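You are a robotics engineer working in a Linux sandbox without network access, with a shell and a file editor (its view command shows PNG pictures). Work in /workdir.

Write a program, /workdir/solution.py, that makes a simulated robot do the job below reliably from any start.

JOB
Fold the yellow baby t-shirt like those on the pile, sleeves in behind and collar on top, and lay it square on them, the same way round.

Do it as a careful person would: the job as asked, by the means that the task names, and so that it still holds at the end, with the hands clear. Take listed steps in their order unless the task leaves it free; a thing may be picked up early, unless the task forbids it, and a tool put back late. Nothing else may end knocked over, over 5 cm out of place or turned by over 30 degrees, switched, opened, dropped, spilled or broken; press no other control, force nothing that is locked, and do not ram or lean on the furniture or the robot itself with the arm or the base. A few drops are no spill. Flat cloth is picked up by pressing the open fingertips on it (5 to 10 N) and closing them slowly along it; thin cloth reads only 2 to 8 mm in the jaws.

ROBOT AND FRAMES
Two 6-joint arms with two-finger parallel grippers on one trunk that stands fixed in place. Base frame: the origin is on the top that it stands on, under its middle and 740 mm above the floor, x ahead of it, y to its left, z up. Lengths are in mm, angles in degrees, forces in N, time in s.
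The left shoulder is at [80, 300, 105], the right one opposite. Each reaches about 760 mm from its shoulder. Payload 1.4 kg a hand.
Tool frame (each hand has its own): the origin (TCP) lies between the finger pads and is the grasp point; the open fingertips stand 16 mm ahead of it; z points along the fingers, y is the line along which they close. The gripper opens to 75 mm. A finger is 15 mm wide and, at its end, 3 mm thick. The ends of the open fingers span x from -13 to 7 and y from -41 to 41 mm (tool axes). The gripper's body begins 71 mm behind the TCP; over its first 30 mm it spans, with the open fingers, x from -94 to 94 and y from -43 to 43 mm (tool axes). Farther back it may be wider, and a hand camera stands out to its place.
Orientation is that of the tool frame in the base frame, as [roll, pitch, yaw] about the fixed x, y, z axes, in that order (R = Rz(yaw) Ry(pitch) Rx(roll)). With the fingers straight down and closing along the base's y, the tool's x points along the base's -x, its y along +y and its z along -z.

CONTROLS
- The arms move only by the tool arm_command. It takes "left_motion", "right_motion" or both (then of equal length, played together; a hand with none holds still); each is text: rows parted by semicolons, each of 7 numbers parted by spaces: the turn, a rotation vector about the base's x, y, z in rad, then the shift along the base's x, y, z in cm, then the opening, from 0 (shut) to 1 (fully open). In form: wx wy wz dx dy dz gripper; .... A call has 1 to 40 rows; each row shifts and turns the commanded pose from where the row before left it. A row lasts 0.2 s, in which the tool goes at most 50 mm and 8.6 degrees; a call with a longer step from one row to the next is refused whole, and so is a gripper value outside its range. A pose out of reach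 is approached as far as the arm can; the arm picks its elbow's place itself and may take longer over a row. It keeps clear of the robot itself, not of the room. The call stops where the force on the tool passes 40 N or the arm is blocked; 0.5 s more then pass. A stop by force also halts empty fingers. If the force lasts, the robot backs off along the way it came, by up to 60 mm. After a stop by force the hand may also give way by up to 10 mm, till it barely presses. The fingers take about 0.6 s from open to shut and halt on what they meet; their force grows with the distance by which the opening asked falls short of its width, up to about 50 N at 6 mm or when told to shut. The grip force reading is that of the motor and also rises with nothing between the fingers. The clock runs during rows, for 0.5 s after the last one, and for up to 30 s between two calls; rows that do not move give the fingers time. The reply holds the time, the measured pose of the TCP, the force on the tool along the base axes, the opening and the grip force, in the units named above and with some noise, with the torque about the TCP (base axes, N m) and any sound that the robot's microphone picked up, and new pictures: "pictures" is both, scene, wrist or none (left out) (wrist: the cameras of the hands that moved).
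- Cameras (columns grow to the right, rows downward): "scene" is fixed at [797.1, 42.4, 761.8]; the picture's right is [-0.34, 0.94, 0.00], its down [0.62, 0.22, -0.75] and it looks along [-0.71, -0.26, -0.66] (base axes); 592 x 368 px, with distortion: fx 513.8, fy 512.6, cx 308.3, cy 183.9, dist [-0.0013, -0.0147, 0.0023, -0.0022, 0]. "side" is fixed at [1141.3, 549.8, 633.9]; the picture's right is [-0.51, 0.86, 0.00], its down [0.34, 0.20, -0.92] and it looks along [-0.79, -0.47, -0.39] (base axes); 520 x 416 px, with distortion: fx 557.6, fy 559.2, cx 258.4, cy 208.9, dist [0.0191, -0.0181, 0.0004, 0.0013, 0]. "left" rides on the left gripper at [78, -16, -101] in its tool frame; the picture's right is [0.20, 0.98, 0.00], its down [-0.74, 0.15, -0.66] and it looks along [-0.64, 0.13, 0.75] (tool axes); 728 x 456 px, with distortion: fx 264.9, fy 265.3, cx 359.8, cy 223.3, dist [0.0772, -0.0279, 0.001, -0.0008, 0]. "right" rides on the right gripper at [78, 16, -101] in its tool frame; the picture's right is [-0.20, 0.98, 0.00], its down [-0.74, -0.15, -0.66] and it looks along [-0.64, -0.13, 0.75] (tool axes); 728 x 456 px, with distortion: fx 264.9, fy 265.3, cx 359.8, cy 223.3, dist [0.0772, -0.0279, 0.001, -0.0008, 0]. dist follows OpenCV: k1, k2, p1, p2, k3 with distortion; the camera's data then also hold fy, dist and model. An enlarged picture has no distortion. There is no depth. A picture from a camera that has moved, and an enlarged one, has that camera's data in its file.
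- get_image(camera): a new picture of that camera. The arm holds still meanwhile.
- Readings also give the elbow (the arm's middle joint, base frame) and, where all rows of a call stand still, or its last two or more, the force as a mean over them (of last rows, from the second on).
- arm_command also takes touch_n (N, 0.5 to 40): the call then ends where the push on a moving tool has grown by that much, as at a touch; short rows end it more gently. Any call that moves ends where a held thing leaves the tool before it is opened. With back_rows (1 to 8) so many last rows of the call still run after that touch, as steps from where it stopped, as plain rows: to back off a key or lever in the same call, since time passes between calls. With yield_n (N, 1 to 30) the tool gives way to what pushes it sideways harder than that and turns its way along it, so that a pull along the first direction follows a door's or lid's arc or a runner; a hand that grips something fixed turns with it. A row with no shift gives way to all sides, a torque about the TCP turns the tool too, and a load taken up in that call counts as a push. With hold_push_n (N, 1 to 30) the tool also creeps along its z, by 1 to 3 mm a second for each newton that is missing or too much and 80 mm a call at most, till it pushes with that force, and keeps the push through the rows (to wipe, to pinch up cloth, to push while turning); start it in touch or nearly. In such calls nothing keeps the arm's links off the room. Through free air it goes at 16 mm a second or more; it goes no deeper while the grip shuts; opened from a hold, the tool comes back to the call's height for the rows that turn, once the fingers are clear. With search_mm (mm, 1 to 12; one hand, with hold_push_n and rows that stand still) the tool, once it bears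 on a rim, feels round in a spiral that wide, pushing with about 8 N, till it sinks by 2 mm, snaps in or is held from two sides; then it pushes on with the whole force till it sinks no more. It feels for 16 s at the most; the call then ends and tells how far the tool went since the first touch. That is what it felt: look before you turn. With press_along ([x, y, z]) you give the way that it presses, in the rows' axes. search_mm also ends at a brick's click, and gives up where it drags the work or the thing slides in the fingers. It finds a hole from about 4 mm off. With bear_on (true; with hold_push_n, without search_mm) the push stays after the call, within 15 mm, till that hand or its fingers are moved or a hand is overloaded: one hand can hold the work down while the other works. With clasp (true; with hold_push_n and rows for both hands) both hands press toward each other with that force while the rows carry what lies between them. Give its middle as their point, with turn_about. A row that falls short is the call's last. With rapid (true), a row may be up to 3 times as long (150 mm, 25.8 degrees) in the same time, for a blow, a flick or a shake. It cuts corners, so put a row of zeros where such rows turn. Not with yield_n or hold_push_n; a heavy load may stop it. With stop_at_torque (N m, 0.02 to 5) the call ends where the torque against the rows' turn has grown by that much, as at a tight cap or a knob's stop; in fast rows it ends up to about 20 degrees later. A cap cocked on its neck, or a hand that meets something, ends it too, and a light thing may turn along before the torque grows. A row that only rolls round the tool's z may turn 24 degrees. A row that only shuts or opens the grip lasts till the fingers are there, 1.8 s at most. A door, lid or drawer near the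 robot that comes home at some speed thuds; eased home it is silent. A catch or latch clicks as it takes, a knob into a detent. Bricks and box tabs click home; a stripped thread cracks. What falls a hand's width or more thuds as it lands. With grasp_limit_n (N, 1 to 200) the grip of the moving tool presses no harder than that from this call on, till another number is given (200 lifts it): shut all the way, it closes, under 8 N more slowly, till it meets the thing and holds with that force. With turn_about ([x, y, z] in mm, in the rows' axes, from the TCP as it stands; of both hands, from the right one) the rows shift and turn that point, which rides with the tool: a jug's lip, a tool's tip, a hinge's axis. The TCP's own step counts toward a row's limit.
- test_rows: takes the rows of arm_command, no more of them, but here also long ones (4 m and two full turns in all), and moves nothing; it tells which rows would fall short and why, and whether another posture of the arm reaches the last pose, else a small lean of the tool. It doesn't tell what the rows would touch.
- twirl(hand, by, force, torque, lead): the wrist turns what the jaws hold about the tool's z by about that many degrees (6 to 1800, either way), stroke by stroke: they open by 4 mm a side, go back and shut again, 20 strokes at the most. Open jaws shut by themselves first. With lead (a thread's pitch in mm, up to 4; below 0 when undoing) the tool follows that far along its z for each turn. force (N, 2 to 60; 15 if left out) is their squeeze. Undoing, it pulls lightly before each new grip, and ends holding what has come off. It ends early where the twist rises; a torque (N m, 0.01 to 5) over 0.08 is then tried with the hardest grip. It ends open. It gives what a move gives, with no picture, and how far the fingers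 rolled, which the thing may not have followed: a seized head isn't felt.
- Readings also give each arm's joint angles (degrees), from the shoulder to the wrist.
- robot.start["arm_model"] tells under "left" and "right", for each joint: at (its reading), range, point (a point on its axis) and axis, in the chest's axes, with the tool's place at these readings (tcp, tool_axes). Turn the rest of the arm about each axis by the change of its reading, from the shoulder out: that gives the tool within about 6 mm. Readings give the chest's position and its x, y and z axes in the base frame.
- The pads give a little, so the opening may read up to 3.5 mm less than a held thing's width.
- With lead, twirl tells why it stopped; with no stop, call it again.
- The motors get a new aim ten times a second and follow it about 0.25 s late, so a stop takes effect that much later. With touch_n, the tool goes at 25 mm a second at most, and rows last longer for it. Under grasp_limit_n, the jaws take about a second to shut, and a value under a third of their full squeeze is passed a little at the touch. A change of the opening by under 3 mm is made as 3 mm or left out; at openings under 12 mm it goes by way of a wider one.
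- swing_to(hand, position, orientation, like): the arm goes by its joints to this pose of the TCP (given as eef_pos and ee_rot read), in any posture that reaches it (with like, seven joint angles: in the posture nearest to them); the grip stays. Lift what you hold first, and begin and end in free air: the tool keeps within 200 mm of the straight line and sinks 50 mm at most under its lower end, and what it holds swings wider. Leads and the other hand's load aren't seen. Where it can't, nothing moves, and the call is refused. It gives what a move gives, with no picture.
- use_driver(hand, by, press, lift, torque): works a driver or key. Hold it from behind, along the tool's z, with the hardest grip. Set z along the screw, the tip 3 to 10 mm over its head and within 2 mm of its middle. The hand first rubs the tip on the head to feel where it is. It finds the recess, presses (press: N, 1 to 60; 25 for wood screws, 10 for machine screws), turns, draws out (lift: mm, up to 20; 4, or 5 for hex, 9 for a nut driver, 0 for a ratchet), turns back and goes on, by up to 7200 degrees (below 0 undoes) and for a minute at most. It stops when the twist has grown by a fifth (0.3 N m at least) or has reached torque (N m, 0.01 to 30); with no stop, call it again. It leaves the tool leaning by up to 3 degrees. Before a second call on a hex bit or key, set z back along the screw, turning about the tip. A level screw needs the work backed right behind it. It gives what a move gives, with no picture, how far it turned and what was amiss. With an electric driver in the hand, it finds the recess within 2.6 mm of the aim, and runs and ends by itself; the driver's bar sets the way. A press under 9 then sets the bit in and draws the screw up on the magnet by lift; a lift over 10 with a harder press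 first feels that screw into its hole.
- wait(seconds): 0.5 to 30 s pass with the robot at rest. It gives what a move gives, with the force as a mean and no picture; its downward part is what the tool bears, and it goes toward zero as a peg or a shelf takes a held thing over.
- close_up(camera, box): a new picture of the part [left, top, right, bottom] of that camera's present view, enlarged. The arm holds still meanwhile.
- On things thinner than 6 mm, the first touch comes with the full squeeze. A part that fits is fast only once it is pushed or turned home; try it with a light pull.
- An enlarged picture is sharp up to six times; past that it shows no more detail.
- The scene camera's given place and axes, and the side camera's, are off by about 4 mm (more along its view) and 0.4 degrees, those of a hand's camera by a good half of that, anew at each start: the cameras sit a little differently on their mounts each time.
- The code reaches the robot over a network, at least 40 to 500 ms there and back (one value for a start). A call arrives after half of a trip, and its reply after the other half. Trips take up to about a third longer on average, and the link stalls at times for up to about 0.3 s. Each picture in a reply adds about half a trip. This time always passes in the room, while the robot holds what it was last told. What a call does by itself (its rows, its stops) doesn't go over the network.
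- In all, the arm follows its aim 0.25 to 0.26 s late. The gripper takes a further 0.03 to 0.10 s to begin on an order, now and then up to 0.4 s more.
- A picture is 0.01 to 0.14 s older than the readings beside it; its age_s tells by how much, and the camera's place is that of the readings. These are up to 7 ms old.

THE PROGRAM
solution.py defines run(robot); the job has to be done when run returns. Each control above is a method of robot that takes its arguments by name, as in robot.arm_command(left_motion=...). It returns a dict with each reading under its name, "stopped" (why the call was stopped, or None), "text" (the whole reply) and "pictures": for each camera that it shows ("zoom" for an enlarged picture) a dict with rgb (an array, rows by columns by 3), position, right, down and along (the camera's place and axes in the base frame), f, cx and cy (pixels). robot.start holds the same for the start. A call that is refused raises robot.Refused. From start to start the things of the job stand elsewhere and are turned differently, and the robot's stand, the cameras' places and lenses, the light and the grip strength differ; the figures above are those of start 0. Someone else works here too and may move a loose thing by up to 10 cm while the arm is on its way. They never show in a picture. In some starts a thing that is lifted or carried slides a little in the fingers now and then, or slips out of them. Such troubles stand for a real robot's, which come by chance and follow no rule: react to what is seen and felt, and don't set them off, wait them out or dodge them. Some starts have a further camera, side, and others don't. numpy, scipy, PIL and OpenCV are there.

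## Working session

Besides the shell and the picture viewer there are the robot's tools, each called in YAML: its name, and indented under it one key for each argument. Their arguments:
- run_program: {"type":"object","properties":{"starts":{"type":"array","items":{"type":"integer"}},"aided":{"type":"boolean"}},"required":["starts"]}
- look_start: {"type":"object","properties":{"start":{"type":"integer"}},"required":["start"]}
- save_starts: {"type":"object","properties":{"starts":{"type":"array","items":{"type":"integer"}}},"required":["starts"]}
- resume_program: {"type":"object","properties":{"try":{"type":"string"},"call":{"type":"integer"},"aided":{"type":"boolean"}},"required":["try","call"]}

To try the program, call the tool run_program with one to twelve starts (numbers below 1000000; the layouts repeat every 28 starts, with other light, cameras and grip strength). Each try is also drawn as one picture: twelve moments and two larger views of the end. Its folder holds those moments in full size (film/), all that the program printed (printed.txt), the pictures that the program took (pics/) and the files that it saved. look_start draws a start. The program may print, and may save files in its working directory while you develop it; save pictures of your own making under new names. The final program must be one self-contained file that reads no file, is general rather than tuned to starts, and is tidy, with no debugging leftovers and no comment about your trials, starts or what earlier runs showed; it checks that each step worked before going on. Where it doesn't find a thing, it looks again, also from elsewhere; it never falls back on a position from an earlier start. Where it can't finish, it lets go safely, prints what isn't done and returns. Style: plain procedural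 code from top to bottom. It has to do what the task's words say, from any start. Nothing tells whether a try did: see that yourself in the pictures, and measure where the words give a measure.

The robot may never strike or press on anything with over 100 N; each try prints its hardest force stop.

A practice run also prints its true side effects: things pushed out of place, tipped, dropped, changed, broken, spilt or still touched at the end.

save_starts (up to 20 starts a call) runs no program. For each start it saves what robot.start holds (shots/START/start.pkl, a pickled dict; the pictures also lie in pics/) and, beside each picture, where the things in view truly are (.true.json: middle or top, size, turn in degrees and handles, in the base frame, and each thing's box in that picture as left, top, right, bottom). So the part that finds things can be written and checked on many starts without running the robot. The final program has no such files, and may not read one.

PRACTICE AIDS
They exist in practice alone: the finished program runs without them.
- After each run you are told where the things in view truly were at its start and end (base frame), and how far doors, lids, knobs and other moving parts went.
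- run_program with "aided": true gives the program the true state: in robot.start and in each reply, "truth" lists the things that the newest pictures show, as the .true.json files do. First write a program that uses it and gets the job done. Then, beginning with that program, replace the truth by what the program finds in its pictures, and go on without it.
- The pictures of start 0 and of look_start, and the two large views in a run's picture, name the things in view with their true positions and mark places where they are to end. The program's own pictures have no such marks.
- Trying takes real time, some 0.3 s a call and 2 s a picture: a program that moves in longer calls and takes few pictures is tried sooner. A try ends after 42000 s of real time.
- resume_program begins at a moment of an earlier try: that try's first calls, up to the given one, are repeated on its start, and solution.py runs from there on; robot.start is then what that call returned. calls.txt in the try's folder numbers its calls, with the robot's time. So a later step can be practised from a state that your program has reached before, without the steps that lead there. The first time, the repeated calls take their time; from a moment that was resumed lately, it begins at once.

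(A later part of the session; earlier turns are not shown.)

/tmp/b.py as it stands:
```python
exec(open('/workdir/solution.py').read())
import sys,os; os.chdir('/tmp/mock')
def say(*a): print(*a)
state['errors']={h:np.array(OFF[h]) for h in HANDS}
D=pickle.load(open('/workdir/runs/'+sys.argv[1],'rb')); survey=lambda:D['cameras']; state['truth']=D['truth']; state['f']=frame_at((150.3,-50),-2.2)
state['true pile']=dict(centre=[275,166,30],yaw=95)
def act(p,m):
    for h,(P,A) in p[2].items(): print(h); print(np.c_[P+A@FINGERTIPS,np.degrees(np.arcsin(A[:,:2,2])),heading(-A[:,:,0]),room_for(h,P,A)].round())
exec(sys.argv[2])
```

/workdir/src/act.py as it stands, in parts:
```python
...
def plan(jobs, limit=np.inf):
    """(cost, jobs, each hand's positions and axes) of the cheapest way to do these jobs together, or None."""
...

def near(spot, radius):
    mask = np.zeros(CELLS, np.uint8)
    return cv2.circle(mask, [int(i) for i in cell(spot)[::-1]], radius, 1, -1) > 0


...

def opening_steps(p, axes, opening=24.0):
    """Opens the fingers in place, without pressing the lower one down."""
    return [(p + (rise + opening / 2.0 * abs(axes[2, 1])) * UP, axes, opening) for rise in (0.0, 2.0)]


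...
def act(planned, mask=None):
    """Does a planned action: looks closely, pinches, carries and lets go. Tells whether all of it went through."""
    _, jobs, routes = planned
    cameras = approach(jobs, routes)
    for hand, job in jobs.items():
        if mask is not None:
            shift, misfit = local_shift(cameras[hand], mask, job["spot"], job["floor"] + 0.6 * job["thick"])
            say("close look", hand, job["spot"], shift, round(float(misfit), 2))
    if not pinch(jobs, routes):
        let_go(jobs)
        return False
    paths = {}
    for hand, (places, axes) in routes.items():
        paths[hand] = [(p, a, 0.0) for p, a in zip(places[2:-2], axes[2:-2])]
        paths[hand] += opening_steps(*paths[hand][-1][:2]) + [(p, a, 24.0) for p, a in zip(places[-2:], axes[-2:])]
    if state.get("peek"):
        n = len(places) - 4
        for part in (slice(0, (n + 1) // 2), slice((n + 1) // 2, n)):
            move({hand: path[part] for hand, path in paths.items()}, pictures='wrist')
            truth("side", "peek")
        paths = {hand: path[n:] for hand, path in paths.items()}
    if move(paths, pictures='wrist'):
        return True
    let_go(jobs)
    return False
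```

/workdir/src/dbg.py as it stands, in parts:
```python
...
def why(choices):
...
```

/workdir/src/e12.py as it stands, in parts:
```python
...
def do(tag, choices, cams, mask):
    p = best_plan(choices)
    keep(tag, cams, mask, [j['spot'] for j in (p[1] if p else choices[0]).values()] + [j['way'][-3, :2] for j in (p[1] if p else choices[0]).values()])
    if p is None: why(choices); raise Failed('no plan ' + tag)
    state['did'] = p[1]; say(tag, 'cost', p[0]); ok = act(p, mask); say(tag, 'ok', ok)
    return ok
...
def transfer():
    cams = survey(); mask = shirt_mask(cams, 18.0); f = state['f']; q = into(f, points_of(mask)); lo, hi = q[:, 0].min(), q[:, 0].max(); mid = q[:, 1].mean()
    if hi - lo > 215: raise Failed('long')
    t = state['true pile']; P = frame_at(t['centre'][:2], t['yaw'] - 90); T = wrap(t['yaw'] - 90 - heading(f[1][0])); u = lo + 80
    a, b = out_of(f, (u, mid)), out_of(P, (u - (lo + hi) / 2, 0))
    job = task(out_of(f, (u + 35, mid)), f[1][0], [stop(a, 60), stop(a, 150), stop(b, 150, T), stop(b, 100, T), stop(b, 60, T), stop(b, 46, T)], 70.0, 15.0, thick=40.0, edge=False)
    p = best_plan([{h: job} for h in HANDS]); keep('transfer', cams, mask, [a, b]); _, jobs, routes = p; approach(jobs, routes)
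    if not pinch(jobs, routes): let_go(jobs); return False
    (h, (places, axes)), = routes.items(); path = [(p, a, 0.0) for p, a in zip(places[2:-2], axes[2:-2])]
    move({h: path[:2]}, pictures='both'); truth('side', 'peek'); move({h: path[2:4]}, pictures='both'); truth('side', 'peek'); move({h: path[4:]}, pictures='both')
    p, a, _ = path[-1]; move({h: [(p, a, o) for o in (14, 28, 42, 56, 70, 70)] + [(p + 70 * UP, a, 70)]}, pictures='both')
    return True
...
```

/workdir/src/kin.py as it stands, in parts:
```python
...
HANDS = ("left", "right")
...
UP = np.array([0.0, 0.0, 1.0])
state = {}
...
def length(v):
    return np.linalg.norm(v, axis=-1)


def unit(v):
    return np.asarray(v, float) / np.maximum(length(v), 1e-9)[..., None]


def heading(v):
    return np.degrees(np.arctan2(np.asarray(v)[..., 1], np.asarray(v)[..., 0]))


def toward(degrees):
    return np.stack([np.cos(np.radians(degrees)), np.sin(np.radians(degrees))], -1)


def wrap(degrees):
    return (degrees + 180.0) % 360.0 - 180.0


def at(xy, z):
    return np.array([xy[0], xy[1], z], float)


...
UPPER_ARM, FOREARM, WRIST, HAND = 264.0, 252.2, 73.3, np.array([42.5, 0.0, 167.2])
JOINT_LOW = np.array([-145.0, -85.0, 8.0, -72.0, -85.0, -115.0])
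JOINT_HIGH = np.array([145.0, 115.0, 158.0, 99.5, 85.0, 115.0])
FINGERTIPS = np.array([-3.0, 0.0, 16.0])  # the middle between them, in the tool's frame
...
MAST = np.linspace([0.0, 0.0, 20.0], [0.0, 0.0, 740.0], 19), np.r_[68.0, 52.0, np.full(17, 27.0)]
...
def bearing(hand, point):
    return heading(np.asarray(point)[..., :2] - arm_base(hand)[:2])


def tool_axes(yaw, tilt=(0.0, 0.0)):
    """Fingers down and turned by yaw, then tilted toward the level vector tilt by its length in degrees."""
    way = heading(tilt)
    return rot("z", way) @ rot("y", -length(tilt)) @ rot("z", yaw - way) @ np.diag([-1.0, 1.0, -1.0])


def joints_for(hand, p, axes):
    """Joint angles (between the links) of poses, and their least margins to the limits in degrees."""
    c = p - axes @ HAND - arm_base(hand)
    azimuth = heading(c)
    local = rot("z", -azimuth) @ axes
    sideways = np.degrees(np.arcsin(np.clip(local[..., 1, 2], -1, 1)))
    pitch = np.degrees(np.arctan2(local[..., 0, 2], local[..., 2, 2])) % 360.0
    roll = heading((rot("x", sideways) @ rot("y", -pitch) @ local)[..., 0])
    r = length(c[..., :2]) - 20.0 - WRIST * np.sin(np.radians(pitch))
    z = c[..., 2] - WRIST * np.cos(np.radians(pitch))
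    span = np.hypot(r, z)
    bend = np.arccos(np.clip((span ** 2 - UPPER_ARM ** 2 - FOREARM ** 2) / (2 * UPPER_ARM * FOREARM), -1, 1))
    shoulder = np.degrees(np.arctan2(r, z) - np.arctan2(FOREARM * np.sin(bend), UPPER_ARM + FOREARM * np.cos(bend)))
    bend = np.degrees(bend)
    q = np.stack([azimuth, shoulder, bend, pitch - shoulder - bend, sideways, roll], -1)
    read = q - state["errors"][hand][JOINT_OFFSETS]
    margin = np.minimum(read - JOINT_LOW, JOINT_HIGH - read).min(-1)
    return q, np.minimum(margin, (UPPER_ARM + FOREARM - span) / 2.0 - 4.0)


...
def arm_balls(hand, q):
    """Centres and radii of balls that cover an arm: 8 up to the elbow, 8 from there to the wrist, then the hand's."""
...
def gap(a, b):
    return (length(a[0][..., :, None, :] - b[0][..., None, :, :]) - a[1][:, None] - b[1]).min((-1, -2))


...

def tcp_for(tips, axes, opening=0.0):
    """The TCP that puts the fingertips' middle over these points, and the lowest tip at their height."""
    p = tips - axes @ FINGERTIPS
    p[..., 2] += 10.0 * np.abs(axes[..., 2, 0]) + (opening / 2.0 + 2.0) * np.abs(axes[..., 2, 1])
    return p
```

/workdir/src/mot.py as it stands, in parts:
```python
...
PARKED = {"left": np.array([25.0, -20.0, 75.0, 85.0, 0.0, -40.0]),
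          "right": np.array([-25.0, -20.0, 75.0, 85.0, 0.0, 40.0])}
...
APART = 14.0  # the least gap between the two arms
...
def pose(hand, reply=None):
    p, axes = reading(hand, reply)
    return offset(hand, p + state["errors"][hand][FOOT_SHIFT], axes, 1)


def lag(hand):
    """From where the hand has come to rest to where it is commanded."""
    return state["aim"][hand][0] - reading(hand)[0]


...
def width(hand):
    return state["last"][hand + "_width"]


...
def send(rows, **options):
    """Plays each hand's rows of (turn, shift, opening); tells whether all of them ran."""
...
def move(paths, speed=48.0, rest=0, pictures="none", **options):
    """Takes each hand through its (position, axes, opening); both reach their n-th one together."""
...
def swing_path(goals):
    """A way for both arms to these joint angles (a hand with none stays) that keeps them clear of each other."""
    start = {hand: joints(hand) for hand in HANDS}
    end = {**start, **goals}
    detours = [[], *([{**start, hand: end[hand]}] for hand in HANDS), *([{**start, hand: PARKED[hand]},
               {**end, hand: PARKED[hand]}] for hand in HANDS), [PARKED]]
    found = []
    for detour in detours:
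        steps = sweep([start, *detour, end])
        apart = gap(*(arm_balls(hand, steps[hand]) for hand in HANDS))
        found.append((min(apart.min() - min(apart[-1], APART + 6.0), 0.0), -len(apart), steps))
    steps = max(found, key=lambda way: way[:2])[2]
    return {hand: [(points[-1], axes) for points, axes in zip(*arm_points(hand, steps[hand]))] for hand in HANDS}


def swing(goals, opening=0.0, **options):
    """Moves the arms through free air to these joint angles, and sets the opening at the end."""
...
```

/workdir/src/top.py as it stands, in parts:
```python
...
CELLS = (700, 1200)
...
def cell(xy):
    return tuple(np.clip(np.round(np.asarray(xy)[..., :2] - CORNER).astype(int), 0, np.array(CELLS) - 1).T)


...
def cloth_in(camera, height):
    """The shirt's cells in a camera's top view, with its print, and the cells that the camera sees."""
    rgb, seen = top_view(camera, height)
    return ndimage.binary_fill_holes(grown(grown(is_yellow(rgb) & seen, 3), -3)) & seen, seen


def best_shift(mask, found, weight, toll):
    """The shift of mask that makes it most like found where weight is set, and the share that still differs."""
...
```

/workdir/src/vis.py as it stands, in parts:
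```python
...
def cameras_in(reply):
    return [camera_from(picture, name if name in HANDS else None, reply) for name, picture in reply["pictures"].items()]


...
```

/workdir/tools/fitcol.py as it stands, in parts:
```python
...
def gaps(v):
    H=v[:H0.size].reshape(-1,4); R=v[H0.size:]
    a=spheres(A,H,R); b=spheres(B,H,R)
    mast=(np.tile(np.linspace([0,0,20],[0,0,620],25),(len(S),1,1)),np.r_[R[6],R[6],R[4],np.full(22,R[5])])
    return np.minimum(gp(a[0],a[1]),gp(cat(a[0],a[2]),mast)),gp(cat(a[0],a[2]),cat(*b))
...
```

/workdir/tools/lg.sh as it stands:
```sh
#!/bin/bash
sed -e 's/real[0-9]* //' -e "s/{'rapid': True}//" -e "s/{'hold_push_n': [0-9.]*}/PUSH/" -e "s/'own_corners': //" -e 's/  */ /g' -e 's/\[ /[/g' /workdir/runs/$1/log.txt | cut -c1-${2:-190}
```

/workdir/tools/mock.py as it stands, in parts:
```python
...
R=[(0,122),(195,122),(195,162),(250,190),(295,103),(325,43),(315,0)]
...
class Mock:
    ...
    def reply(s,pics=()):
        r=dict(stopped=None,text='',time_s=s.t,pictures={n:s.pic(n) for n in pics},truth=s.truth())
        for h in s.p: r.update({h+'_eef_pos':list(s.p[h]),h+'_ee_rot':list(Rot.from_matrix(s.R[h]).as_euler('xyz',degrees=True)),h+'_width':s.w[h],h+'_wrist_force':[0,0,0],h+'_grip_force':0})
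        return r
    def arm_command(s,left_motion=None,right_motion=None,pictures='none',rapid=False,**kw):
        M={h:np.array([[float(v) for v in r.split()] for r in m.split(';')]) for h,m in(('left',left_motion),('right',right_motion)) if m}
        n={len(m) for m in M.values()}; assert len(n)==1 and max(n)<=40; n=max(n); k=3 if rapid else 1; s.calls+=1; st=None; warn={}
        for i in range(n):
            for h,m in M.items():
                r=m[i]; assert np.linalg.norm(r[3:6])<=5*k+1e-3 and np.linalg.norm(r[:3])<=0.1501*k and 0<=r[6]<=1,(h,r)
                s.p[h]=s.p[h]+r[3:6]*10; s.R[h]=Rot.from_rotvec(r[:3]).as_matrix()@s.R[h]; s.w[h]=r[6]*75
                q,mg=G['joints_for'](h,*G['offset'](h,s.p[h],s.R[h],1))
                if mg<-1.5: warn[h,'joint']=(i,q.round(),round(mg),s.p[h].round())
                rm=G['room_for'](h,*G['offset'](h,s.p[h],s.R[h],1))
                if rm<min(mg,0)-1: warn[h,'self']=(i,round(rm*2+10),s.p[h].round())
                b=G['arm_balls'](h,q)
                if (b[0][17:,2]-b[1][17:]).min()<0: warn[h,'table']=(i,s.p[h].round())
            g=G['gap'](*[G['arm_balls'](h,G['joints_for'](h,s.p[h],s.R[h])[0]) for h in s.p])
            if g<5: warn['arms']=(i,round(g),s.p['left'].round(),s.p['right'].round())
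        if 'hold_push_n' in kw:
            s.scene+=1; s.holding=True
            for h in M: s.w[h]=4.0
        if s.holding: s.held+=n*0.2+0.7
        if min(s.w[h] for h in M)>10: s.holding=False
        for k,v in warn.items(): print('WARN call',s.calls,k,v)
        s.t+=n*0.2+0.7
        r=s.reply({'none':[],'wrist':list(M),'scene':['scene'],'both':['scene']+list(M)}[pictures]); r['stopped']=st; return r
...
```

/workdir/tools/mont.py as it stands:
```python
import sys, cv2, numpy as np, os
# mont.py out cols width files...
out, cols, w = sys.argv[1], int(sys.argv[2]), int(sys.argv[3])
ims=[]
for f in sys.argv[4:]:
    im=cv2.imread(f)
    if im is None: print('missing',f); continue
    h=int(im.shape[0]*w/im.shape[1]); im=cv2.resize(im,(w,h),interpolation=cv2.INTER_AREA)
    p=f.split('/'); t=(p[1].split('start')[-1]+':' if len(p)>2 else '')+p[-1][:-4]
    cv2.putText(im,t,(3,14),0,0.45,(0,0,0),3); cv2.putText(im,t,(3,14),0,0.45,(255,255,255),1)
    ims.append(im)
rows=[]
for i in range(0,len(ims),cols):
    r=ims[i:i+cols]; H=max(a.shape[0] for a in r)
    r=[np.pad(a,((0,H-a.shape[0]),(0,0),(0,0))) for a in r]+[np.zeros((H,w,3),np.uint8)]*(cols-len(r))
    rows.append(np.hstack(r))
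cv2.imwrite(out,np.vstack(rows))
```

resume_program:
  try: "021_start6"
  call: 64
  aided: true

```text
start 6: the program ran to its end; ended at 184 s after 4 calls; force stops 0; side effects: none; picture: runs/023_start6/film.png
truly, at the start (base frame, mm): baby t-shirt middle [324.0, -192.0, 28.0], its own corners (two of the hem, then the upper outer ends) [[347.0, -171.0, 1.0], [314.0, -150.0, 1.0], [268.0, -218.0, 1.0], [384.0, -113.0, 24.0]], the middle of its top edge [387.0, -243.0, 8.0], 25% lying open; folded baby t-shirt middle [275.0, 166.0, 30.0], turned 95.0 degrees; folded baby t-shirt middle [279.0, 164.0, 10.0], turned 92.0 degrees
truly, at the end (base frame, mm): baby t-shirt middle [328.0, -51.0, 10.0], its own corners (two of the hem, then the upper outer ends) [[159.0, -85.0, 14.0], [162.0, -35.0, 16.0], [395.0, 8.0, 26.0], [412.0, -32.0, 8.0]], the middle of its top edge [483.0, -65.0, 3.0], 50% lying open
no plan half
real 17
```

```bash
cd /workdir; mkdir -p old/v3; cp src/*.py old/v3/; python3 - <<'E'
s=open('/workdir/src/kin.py').read()
i=s.index('def gap'); j=s.index('def tcp_for')
s=s[:i]+'''def gaps(a, b):
    """How far each ball of a is from the nearest one of b."""
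    squares = (a[0] ** 2).sum(-1)[..., None] + (b[0] ** 2).sum(-1)[..., None, :] - 2.0 * a[0] @ np.swapaxes(b[0], -1, -2)
    return (np.sqrt(np.abs(squares)) - b[1]).min(-1) - a[1]


def room_for(hand, p, axes):
    """How freely the arm holds these poses (its joints' margins and its gaps to itself, mast and table), and its balls."""
    q, margins = joints_for(hand, p, axes)
    centres, radii = arm_balls(hand, q)
    own = gaps((centres[..., 16:, :], radii[16:]), (centres[..., :7, :], radii[:7])).min(-1)
    mast = gaps((centres[..., 8:, :], radii[8:]), MAST).min(-1)
    table = (centres[..., 17:, 2] - radii[17:]).min(-1)
    return np.concatenate([margins, np.stack([own - 10.0, mast, table], -1) / 2.0 - 5.0], -1), (centres, radii)


'''+s[j:]
s=s.replace('''    margin = np.minimum(read - JOINT_LOW, JOINT_HIGH - read).min(-1)
    return q, np.minimum(margin, (UPPER_ARM + FOREARM - span) / 2.0 - 4.0)''','''    spare = (UPPER_ARM + FOREARM - span[..., None]) / 2.0 - 4.0
    return q, np.concatenate([np.minimum(read - JOINT_LOW, JOINT_HIGH - read), spare], -1)''').replace("and their least margins","and their margins")
s=s.replace('''    p = tips - axes @ FINGERTIPS
''','''    p = tips - axes @ FINGERTIPS
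''')
open('/workdir/src/kin.py','w').write(s)
s=open('/workdir/src/mot.py').read()
s=s.replace("apart = gap(*(arm_balls(hand, steps[hand]) for hand in HANDS))","apart = gaps(*(arm_balls(hand, steps[hand]) for hand in HANDS)).min(-1)")
open('/workdir/src/mot.py','w').write(s)
s=open('/workdir/src/act.py').read()
k=s.index('def near(')
head='''

# ---------------------------------------------------------------- planning a pinch and a carry

SCOOP = 2.0  # this tilt sets the outer finger on the table while the inner one is on the cloth
PINCH = 2  # the number of the stop at which the fingers close


def stop(xy, z, turn=0.0, tilt=(0.0, 0.0)):
    """A place of the fingertips, with the hand's turn since the pinch and its wished tilt."""
    return [xy[0], xy[1], z, turn, *tilt]


def task(spot, inward, way, opening=44.0, slack=30.0, floor=0.0, thick=10.0, brush=0.0, edge=True, firm=0.05):
    """One hand's part in an action: pinch at spot, closing along inward give or take slack, and carry along way.

    At an edge the inner finger is set on spot. The opened fingers leave along their length, after brushing
    over the cloth by brush. firm tells how much it matters that the hand turns as way says.
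    """
    away = np.array([way[-1], way[-1]], float)
    away[:, :3] += np.c_[-brush * unit(away[:, 4:]) - [[0.2], [1.0]] * away[:, 4:], [10.0, 55.0]]
    stops = [np.array(stop(spot, floor + z)) for z in (thick + 65.0, thick + 14.0, 0.0)]
    for goal in np.array(way, float):
        count = max(length(goal[:3] - stops[-1][:3]) / 96.0, abs(goal[3] - stops[-1][3]) / 25.0)
        stops += list(np.linspace(stops[-1], goal, int(count) + 2)[1:])
    return dict(spot=np.asarray(spot, float), inward=unit(inward), stops=np.array([*stops, *away]), opening=opening,
                slack=slack, edge=edge, firm=firm)


def route_for(hand, job, sense, angles):
    """An arm's places, axes, room and balls for its hand's (yaw, lean, tilt) at each stop, and how awkward these are."""
    stops, (yaw, lean, tilt) = job["stops"], np.moveaxis(angles, -1, 0)
    inward = sense * toward(yaw + 90.0)
    slant = lean[..., None] * toward(yaw) + tilt[..., None] * inward
    axes = tool_axes(yaw, slant)
    opening = job["opening"] * (np.arange(len(stops)) <= PINCH)
    places = tcp_for(stops[:, :3], axes, opening)
    places[..., :2] -= inward * job["edge"] * opening[:, None] / 2.0
    twist = yaw - stops[:, 3]
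    awkward = [0.02 * lean, 0.02 * tilt, 0.08 * ((slant * unit(stops[:, 4:])).sum(-1) - length(stops[:, 4:])),
               0.08 * (yaw[..., [PINCH]] - yaw_for(hand, job, sense)), 0.05 * lean[..., [PINCH]],
               job["firm"] * (twist[..., -5:] - twist[..., [PINCH]])]
    steady = np.r_[0.3, 1.0, 0.3, np.full(len(stops) - 6, 0.12), 0.5, 0.3]
    awkward += [steady * np.diff(angle) for angle in (twist, lean, tilt)]
    return places, axes, *room_for(hand, places, axes), np.concatenate(awkward, -1)


def yaw_for(hand, job, sense):
    way = bearing(hand, job["spot"])
    return way + wrap(heading(job["inward"]) - 90.0 * sense - way)


def refined(jobs, senses):
    """(cost, jobs, each hand's places and axes) with the least awkward angles that leave the arms room, or None."""
    count = len(next(iter(jobs.values()))["stops"])
    start, free = np.zeros((2, len(jobs), count, 3))
    for i, (hand, job) in enumerate(jobs.items()):
        ways = bearing(hand, job["stops"])
        rolls = np.clip(yaw_for(hand, job, senses[i]) + job["stops"][:, 3] - ways, -100.0, 100.0)
        start[i], free[i] = np.c_[ways + rolls, 20.0 * toward(-rolls) * [1.0, senses[i]]], (100.0, 80.0, 80.0)
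        start[i, PINCH], free[i, PINCH] = (yaw_for(hand, job, senses[i]), 0.0, SCOOP * job["edge"]), (job["slack"], 45.0, 0.1)
        if abs(start[i, PINCH, 0] - ways[PINCH]) > 112.0 + job["slack"]:
            return None

    def judged(x):
        angles = x.reshape(-1, *start.shape)
        routes = [route_for(hand, jobs[hand], senses[i], angles[:, i]) for i, hand in enumerate(jobs)]
        balls = [route[3] for route in routes] + [arm_balls(hand, PARKED[hand]) for hand in HANDS if hand not in jobs]
        room = np.concatenate([route[2] for route in routes] + [(gaps(*balls)[..., 8:] - APART) / 2.0], -1).reshape(len(angles), -1)
        return np.concatenate([np.maximum(0.0, 6.0 - room)] + [route[4] for route in routes], -1), room, routes

    def slopes(x):
        faults = judged(np.vstack([x, x + 0.01 * np.eye(len(x))]))[0]
        return (faults[1:] - faults[0]).T / 0.01

    fit = least_squares(lambda x: judged(x)[0][0], start.ravel(), slopes, ((start - free).ravel(), (start + free).ravel()),
                        ftol=3e-3, max_nfev=40)
    _, room, routes = judged(fit.x)
    state["why"] = state.get("why", []) + [(list(jobs), senses, round(fit.cost), room.reshape(count, -1).min(1).round(), room.reshape(count, -1).argmin(1), fit.nfev)]
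    return (fit.cost, jobs, {hand: (route[0][0], route[1][0]) for hand, route in zip(jobs, routes)}) if room.min() > 1.5 else None


def best_plan(choices):
    """The best plan for any of these choices, each of which gives one hand or both a task."""
    plans = [refined(jobs, senses) for jobs in choices for senses in itertools.product((1.0, -1.0), repeat=len(jobs))]
    return min(filter(None, plans), key=lambda plan: plan[0], default=None)


# ---------------------------------------------------------------- pinching and carrying

def near(spot, radius):
    mask = np.zeros(CELLS, np.uint8)
    return cv2.circle(mask, [int(i) for i in cell(spot)[::-1]], radius, 1, -1) > 0


def local_shift(camera, mask, spot, height):
    """How far from its place in mask this camera sees the shirt's outline near spot, and the share that still differs."""
    cloth, seen = cloth_in(camera, height)
    window = seen & near(spot, 55)
    return best_shift(mask, cloth, window, 12.0) if window.any() else (np.zeros(2), 1.0)


def approach(jobs, routes):
    """Brings the open fingers over their spots; the other arm waits aside."""
    goals = {**PARKED, **{hand: joints_for(hand, places[0], axes[0])[0] for hand, (places, axes) in routes.items()}}
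    swing(goals, max(job["opening"] for job in jobs.values()), rest=2, pictures="wrist")
    return {camera["hand"]: camera for camera in cameras_in(state["last"])}


def pinch(jobs, routes):
    """Presses the open fingertips on the cloth and closes them along it; tells whether each hand has got some."""
    move({hand: [(places[1], axes[PINCH], jobs[hand]["opening"])] for hand, (places, axes) in routes.items()})
    move({hand: [(places[PINCH] + at(0.8 * lag(hand), height), axes[PINCH], jobs[hand]["opening"]) for height in (16.0, 4.0)]
          for hand, (places, axes) in routes.items()})
    rows = {}
    for hand, job in jobs.items():
        along = at(routes[hand][1][PINCH, :, 1], 0.0)
        along *= np.sign(along[:2] @ job["inward"])
        say("  inner finger off", hand, (pose(hand)[0] + pose(hand)[1] @ FINGERTIPS + along * job["edge"] * job["opening"] / 2)[:2] - job["spot"], "along", along)
        rows[hand] = [(np.zeros(3), 0.5 * along * side, job["opening"]) for side in (-1, 1, -1)]
        shares = np.r_[np.linspace(1.0, 0.0, 1 + round(job["opening"] / 11.0))[1:], 0.0]
        rows[hand] += [(np.zeros(3), 0.4 * job["edge"] * job["opening"] * along / len(shares), share * job["opening"]) for share in shares]
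    if not send(rows, hold_push_n=state.get("push", 9.0), pictures='wrist'):
        move({hand: [(pose(hand)[0] + dz * UP, pose(hand)[1], 0.0) for dz in (0.5, 1.0, 1.5)] for hand in jobs})
    return all(width(hand) > 1.0 for hand in jobs)


'''
s=head+s[s.index('def opening_steps'):]
s=s.replace('job["floor"] + 0.6 * job["thick"]','job["stops"][1:3, 2].mean() - 5.0').replace("places[2:-2], axes[2:-2]","places[3:-2], axes[3:-2]").replace("n = len(places) - 4","n = len(places) - 5")
open('/workdir/src/act.py','w').write(s)
s=open('/workdir/src/dbg.py').read()
s=s[:s.index('def why')]+'''def why(choices=None):
    for w in state.pop('why', []): say('WHY', *w)
'''
open('/workdir/src/dbg.py','w').write(s)
s=open('/workdir/src/e12.py').read()
s=s.replace("j['way'][-3, :2]","j['stops'][-3, :2]").replace("places[2:-2], axes[2:-2]","places[3:-2], axes[3:-2]").replace("    p = best_plan(choices)\n","    state['why'] = []; p = best_plan(choices)\n").replace("path[2:4]","path[2:-2]").replace("path[4:]","path[-2:]")
open('/workdir/src/e12.py','w').write(s)
m=open('/workdir/tools/mock.py').read()
m=m.replace("                if mg<-1.5","                mg=mg.min()\n                if mg<-1.5").replace("s.R[h],1))\n                if rm","s.R[h],1))[0].min()\n                if rm").replace("g=G['gap'](*[G['arm_balls'](h,G['joints_for'](h,s.p[h],s.R[h])[0]) for h in s.p])","g=G['gaps'](*[G['arm_balls'](h,G['joints_for'](h,s.p[h],s.R[h])[0]) for h in s.p]).min()")
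open('/workdir/tools/mock.py','w').write(m)
E
sed -i 's/room_for(h,P,A)\]/room_for(h,P,A)[0].min(1)]/' /tmp/b.py
./build.sh off6.py e12.py; time python3 /tmp/b.py 023_start6/top01_half.pkl 'half_fold(0); why()'
```

```text
top 334.91159207141493 edges [[57, 69, 75, 78, 77], [-73, -68, -63, -57, -84]]
KEPT 1 half area 44499 {'top_z': 44.0, 'own_corners': [[159, -85, 14], [162, -35, 16], [395, 8, 26], [412, -32, 8]], 'lies_open': 0.5, 'neck': [483, -65, 3]}
half cost 18.633294162529936
left
[[ 471.   -8.   89.   -2.  -35.  -93.    6.]
 [ 471.   -8.   38.   -4.  -34.  -93.   12.]
 [ 471.   -8.    6.   -4.  -34.  -93.   17.]
 [ 433.   -6.   51.   -3.  -34.  -94.   27.]
 [ 393.   -5.   96.    1.  -35.  -97.   33.]
 [ 311.   -3.  111.    7.  -36.  -99.   45.]
 [ 243.   -1.   91.   13.  -38.  -99.   45.]
 [ 191.    0.   57.   18.  -40. -100.   29.]
 [ 174.    1.   30.   21.  -43. -101.    9.]
 [ 167.    1.   40.   21.  -43. -101.   13.]
 [ 139.    2.   85.   20.  -43. -101.    6.]]
right
[[ 474. -122.   87.   -1.   22.   92.    6.]
 [ 474. -122.   37.   -3.   22.   92.   14.]
 [ 474. -122.    5.   -3.   22.   92.   20.]
 [ 436. -122.   49.   -2.   21.   92.   18.]
 [ 396. -121.   93.    4.   19.   95.   21.]
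 [ 307. -119.  108.    9.   17.   98.   26.]
 [ 235. -117.   88.   15.   14.  100.   32.]
 [ 180. -115.   52.   17.   12.  105.    7.]
 [ 163. -115.   23.   14.    9.  111.    6.]
 [ 156. -114.   33.   14.    9.  112.    6.]
 [ 128. -113.   78.   14.   10.  112.    6.]]
half ok None
WHY ['left', 'right'] (1.0, 1.0) 241 [ 4. -5. -5.  5.  6.  6.  6.  6.  6.  6.  6.] [35 35 35 35 35 35 35 35 35 17  8] 16
WHY ['left', 'right'] (1.0, -1.0) 43 [6. 5. 6. 6. 6. 6. 6. 6. 6. 6. 6.] [13  6 36 35 35 35 35 35 35 17  5] 16
WHY ['left', 'right'] (-1.0, 1.0) 19 [6. 6. 6. 7. 6. 6. 6. 6. 6. 6. 6.] [13 32 32 32 32 32 32 27 27 17  8] 30
WHY ['left', 'right'] (-1.0, -1.0) 25 [6. 6. 7. 8. 6. 7. 6. 6. 6. 6. 6.] [ 6  6 31 31 31 32 32 32 32 17  8] 26
real	0m2.312s
user	0m3.762s
sys	0m0.149s
```

resume_program:
  try: "021_start6"
  call: 64
  aided: true

```text
start 6: the program ran to its end; ended at 254 s after 30 calls; force stops 0; side effects: none; picture: runs/024_start6/film.png
truly, at the start (base frame, mm): baby t-shirt middle [324.0, -192.0, 28.0], its own corners (two of the hem, then the upper outer ends) [[347.0, -171.0, 1.0], [314.0, -150.0, 1.0], [268.0, -218.0, 1.0], [384.0, -113.0, 24.0]], the middle of its top edge [387.0, -243.0, 8.0], 25% lying open; folded baby t-shirt middle [275.0, 166.0, 30.0], turned 95.0 degrees; folded baby t-shirt middle [279.0, 164.0, 10.0], turned 92.0 degrees
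truly, at the end (base frame, mm): baby t-shirt middle [271.0, 192.0, 55.0], its own corners (two of the hem, then the upper outer ends) [[264.0, 83.0, 2.0], [236.0, 112.0, 58.0], [284.0, 184.0, 46.0], [252.0, 207.0, 79.0]], the middle of its top edge [225.0, 261.0, 42.0], 27% lying open
real 496
```

```bash
cd /workdir; tools/lg.sh 024_start6 | grep -vE "close look| n1 "; ls runs/024_start6/pics | tr '\n' ' '; python3 tools/mont.py view/a.png 3 640 runs/024_start6/top*.png
```

```text
 t180.4 n3 l [344 12 434] lag[1 0 1] F[-2 1 -4] w0.0 | r [347 -155 391] lag[0 -1 -1] F[0 -1 2] w0.0 
top 334.91159207141493 edges [[57, 70, 75, 78, 77], [-73, -68, -63, -57, -84]]
KEPT 1 half area 44498 {'top_z': 44.0, [[159, -85, 14], [162, -35, 16], [395, 8, 26], [412, -32, 8]], 'lies_open': 0.5, 'neck': [483, -65, 3]}
half cost 18.58939695685031
 t185.9 n15 l [473 -9 92] lag[-1 1 -3] F[-3 2 -1] w45.6 | r [475 -121 89] lag[-2 -2 -2] F[-4 -2 -3] w46.4 
 t187.3 n2 l [470 -7 42] lag[2 -1 -4] F[0 0 1] w45.6 | r [471 -123 39] lag[3 1 -3] F[-1 0 1] w46.4 
 t188.5 n2 l [473 -8 14] lag[0 -1 -4] F[-1 1 2] w45.6 | r [474 -122 12] lag[2 1 -4] F[0 0 1] w46.4 
 inner finger off left [1.6 0.9] along [-1. 0.1 -0. ]
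 inner finger off right [0.5 0.1] along [-1. -0. 0.]
 t190.8 n8 l [460 -21 3] lag[-7 4 -6] F[5 0 7] w1.8 | r [461 -117 -5] lag[-4 2 -2] F[4 0 8] w0.6 PUSH 
 t192.3 n3 l [467 -25 49] lag[-7 4 -1] F[-2 2 -2] w39.8 | r [466 -117 37] lag[-4 0 3] F[0 0 -2] w39.7 
half ok False
 t197.1 n20 l [351 10 437] lag[-6 2 -1] F[-2 0 -3] w0.0 | r [347 -157 388] lag[0 1 2] F[-1 0 -1] w0.0 
top 326.6523137169226 edges [[58, 70, 74, 74, 71], [-71, -68, -64, -63, -75]]
KEPT 2 half area 43018 {'top_z': 42.0, [[159, -83, 14], [163, -34, 16], [399, 3, 24], [408, -36, 8]], 'lies_open': 0.49, 'neck': [477, -70, 2]}
half cost 18.53766841965154
 t202.7 n15 l [461 -7 90] lag[2 0 -2] F[-6 3 -2] w46.4 | r [470 -119 90] lag[-2 -2 -3] F[-2 0 0] w46.4 
 t204.2 n2 l [458 -5 40] lag[5 -3 -2] F[0 0 1] w46.4 | r [465 -122 39] lag[2 2 -3] F[-2 0 0] w46.4 
 t205.3 n2 l [463 -7 12] lag[5 -3 -2] F[-1 0 1] w46.4 | r [468 -120 11] lag[1 1 -3] F[-1 0 2] w46.4 
 inner finger off left [-0.4 0.8] along [-1. 0.1 -0. ]
 inner finger off right [0.5 -0. ] along [-1. -0.1 0. ]
 t207.6 n8 l [452 -21 3] lag[-4 3 -5] F[4 0 8] w4.6 | r [458 -115 -5] lag[-8 1 -2] F[5 -2 10] w1.9 PUSH 
 t209.8 n6 l [303 -2 110] lag[4 1 1] F[3 -3 0] w4.5 | r [302 -118 104] lag[1 0 3] F[2 2 1] w0.0 
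TRUTH peek {'centre': [289, -33, 26], 'top_z': 121.0, [[162, -85, 13], [164, -35, 16], [252, -18, 42], [314, -25, 67]], 'lies_open': 0.33, 'neck': [347, 19, 82]}
 t212.3 n6 l [169 7 27] lag[5 -5 2] F[0 1 1] w4.3 | r [160 -118 22] lag[1 4 1] F[0 0 2] w0.0 
TRUTH peek {'centre': [240, -24, 18], 'top_z': 51.0, [[159, -91, 13], [158, -39, 16], [221, -32, 9], [216, -11, 38]], 'lies_open': 0.27, 'neck': [205, 39, 33]}
 t214.5 n5 l [137 -5 89] lag[2 8 -4] F[1 0 -1] w24.3 | r [126 -106 74] lag[0 -6 4] F[1 0 -1] w24.0 
half ok True
 t220.0 n22 l [344 9 432] lag[0 3 3] F[-3 1 -4] w0.0 | r [347 -156 385] lag[-1 0 5] F[-1 1 -3] w0.0 
KEPT 3 transfer area 24671 {'top_z': 48.0, [[159, -91, 13], [158, -39, 17], [220, -32, 9], [217, -9, 39]], 'lies_open': 0.29, 'neck': [208, 53, 12]}
 t224.3 n15 l [258 -32 110] lag[2 2 -3] F[0 2 0] w69.8 | r [318 -388 280] lag[-2 0 1] F[0 -1 2] w70.1 
 t225.8 n2 l [256 -28 58] lag[4 -3 -2] F[-2 1 -1] w69.8 
 t226.9 n2 l [258 -26 12] lag[5 -6 -6] F[-1 0 4] w69.8 
 inner finger off left [-2.3 4.1] along [1. -0. 0.]
 t230.8 n10 l [267 -30 7] lag[-4 -3 -2] F[1 -1 10] w11.0 PUSH 
 t232.6 n4 l [225 -34 148] lag[0 5 4] F[-1 1 -3] w10.6 
TRUTH peek {'centre': [213, -29, 115], 'top_z': 190.0, [[171, -103, 3], [176, -50, 14], [216, -43, 116], [215, -18, 154]], 'lies_open': 0.17, 'neck': [185, 36, 130]}
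 t235.3 n8 l [282 197 100] lag[7 -3 1] F[1 0 0] w10.4 
TRUTH peek {'centre': [275, 187, 81], 'top_z': 141.0, [[264, 88, 2], [236, 111, 58], [282, 185, 68], [275, 208, 108]], 'lies_open': 0.24, 'neck': [239, 260, 87]}
 t236.8 n2 l [280 200 48] lag[9 -5 -1] F[-3 2 13] w10.6 
 t249.1 n8 l [295 192 114] lag[-5 2 4] F[1 0 -2] w70.1 
 t253.1 n15 l [343 12 433] lag[2 0 2] F[-3 1 -5] w0.0 | r [349 -157 389] lag[-2 2 1] F[-1 0 -2] w0.0 
KEPT 4 end area 25258 {'top_z': 97.0, [[264, 83, 2], [236, 112, 58], [284, 184, 46], [252, 207, 79]], 'lies_open': 0.27, 'neck': [225, 261, 42]}
TRUTH {'centre': [271, 192, 55], 'top_z': 97.0, [[264, 83, 2], [236, 112, 58], [284, 184, 46], [252, 207, 79]], 'lies_open': 0.27, 'neck': [225, 261, 42]}
TRUTH {'centre': [271, 192, 55], 'top_z': 97.0, [[264, 83, 2], [236, 112, 58], [284, 184, 46], [252, 207, 79]], 'lies_open': 0.27, 'neck': [225, 261, 42]}
090_left.json 090_left.png 090_right.json 090_right.png 091_left.json 091_left.png 091_right.json 091_right.png 092_left.json 092_left.png 092_right.json 092_right.png 096_left.json 096_left.png 096_right.json 096_right.png 098_left.json 098_left.png 098_right.json 098_right.png 100_left.json 100_left.png 100_right.json 100_right.png 103_left.json 103_left.png 103_right.json 103_right.png 105_left.json 105_left.png 105_right.json 105_right.png 106_side.json 106_side.png 107_left.json 107_left.png 107_right.json 107_right.png 108_side.json 108_side.png 109_left.json 109_left.png 109_right.json 109_right.png 110_left.json 110_left.png 110_right.json 110_right.png 112_left.json 112_left.png 112_right.json 112_right.png 115_left.json 115_left.png 116_left.json 116_left.png 116_scene.json 116_scene.png 117_side.json 117_side.png 118_left.json 118_left.png 118_scene.json 118_scene.png 119_side.json 119_side.png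 120_left.json 120_left.png 120_scene.json 120_scene.png 121_left.json 121_left.png 121_scene.json 121_scene.png 122_left.json 122_left.png 122_right.json 122_right.png 123_side.json 123_side.png 124_scene.json 124_scene.png 
```

View /workdir/view/a.png

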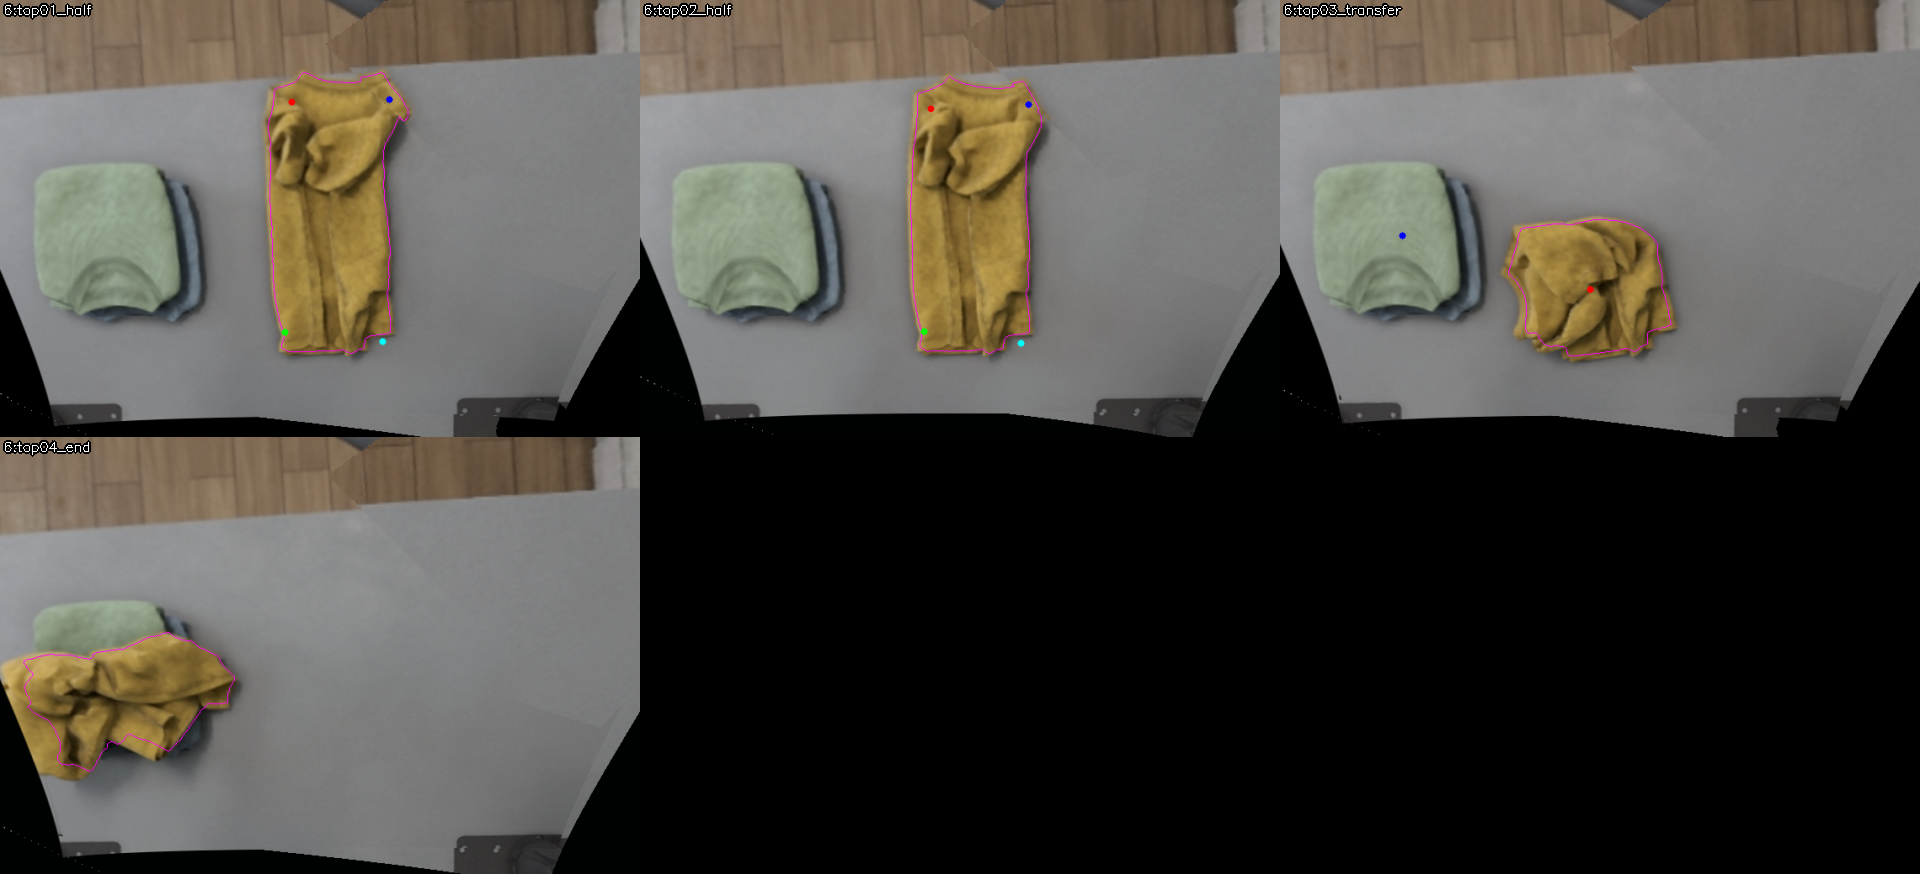

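```bash
cd /workdir; python3 - <<'E'
import cv2,numpy as np
P='runs/024_start6/pics/'; Q='runs/021_start6/pics/'
def c(f,box,k): 
    im=cv2.imread(f)[box[1]:box[3],box[0]:box[2]]; return cv2.resize(im,(600,450),interpolation=cv2.INTER_CUBIC)
B=(260,130,460,280)
a=[c(P+n+'.png',B,3) for n in('096_right','103_right','103_left','115_left')]+[c(P+'117_side.png',(140,120,380,300),2),c(P+'119_side.png',(200,140,440,320),2)]
cv2.imwrite('view/a.png',np.vstack([np.hstack(a[:3]),np.hstack(a[3:])]))
E
grep -h -E "grip_force|width" runs/024_start6/replies.txt | paste -sd' ' | sed 's/left_//g;s/right_//g;s/grip_force/F/g;s/width/w/g' | cut -c1-1500
```

```text
w: 0.0 F: 39.6 w: 0.0 F: 39.1 w: 45.6 F: 0.0 w: 46.4 F: 0.1 w: 45.6 F: 0.0 w: 46.4 F: 0.0 w: 45.6 F: 0.1 w: 46.4 F: 0.1 w: 1.8 F: 8.9 w: 0.6 F: 0.0 w: 39.8 F: 0.1 w: 39.7 F: 0.0 w: 0.0 F: 39.0 w: 0.0 F: 39.3 w: 46.4 F: 0.0 w: 46.4 F: 0.1 w: 46.4 F: 0.0 w: 46.4 F: 0.0 w: 46.4 F: 0.1 w: 46.4 F: 0.0 w: 4.6 F: 10.3 w: 1.9 F: 1.1 w: 4.5 F: 8.7 w: 0.0 F: 40.0 w: 4.3 F: 8.4 w: 0.0 F: 39.2 w: 24.3 F: 0.1 w: 24.0 F: 0.0 w: 0.0 F: 36.4 w: 0.0 F: 39.2 w: 69.8 F: 0.0 w: 70.1 F: 0.0 w: 69.8 F: 0.0 w: 70.1 F: 0.1 w: 69.8 F: 0.4 w: 70.1 F: 0.1 w: 11.0 F: 51.1 w: 70.1 F: 0.2 w: 10.6 F: 50.3 w: 70.1 F: 0.1 w: 10.4 F: 51.3 w: 70.1 F: 0.1 w: 10.6 F: 51.2 w: 70.1 F: 0.0 w: 70.1 F: 0.1 w: 70.1 F: 0.0 w: 0.0 F: 39.3 w: 0.0 F: 39.2
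```

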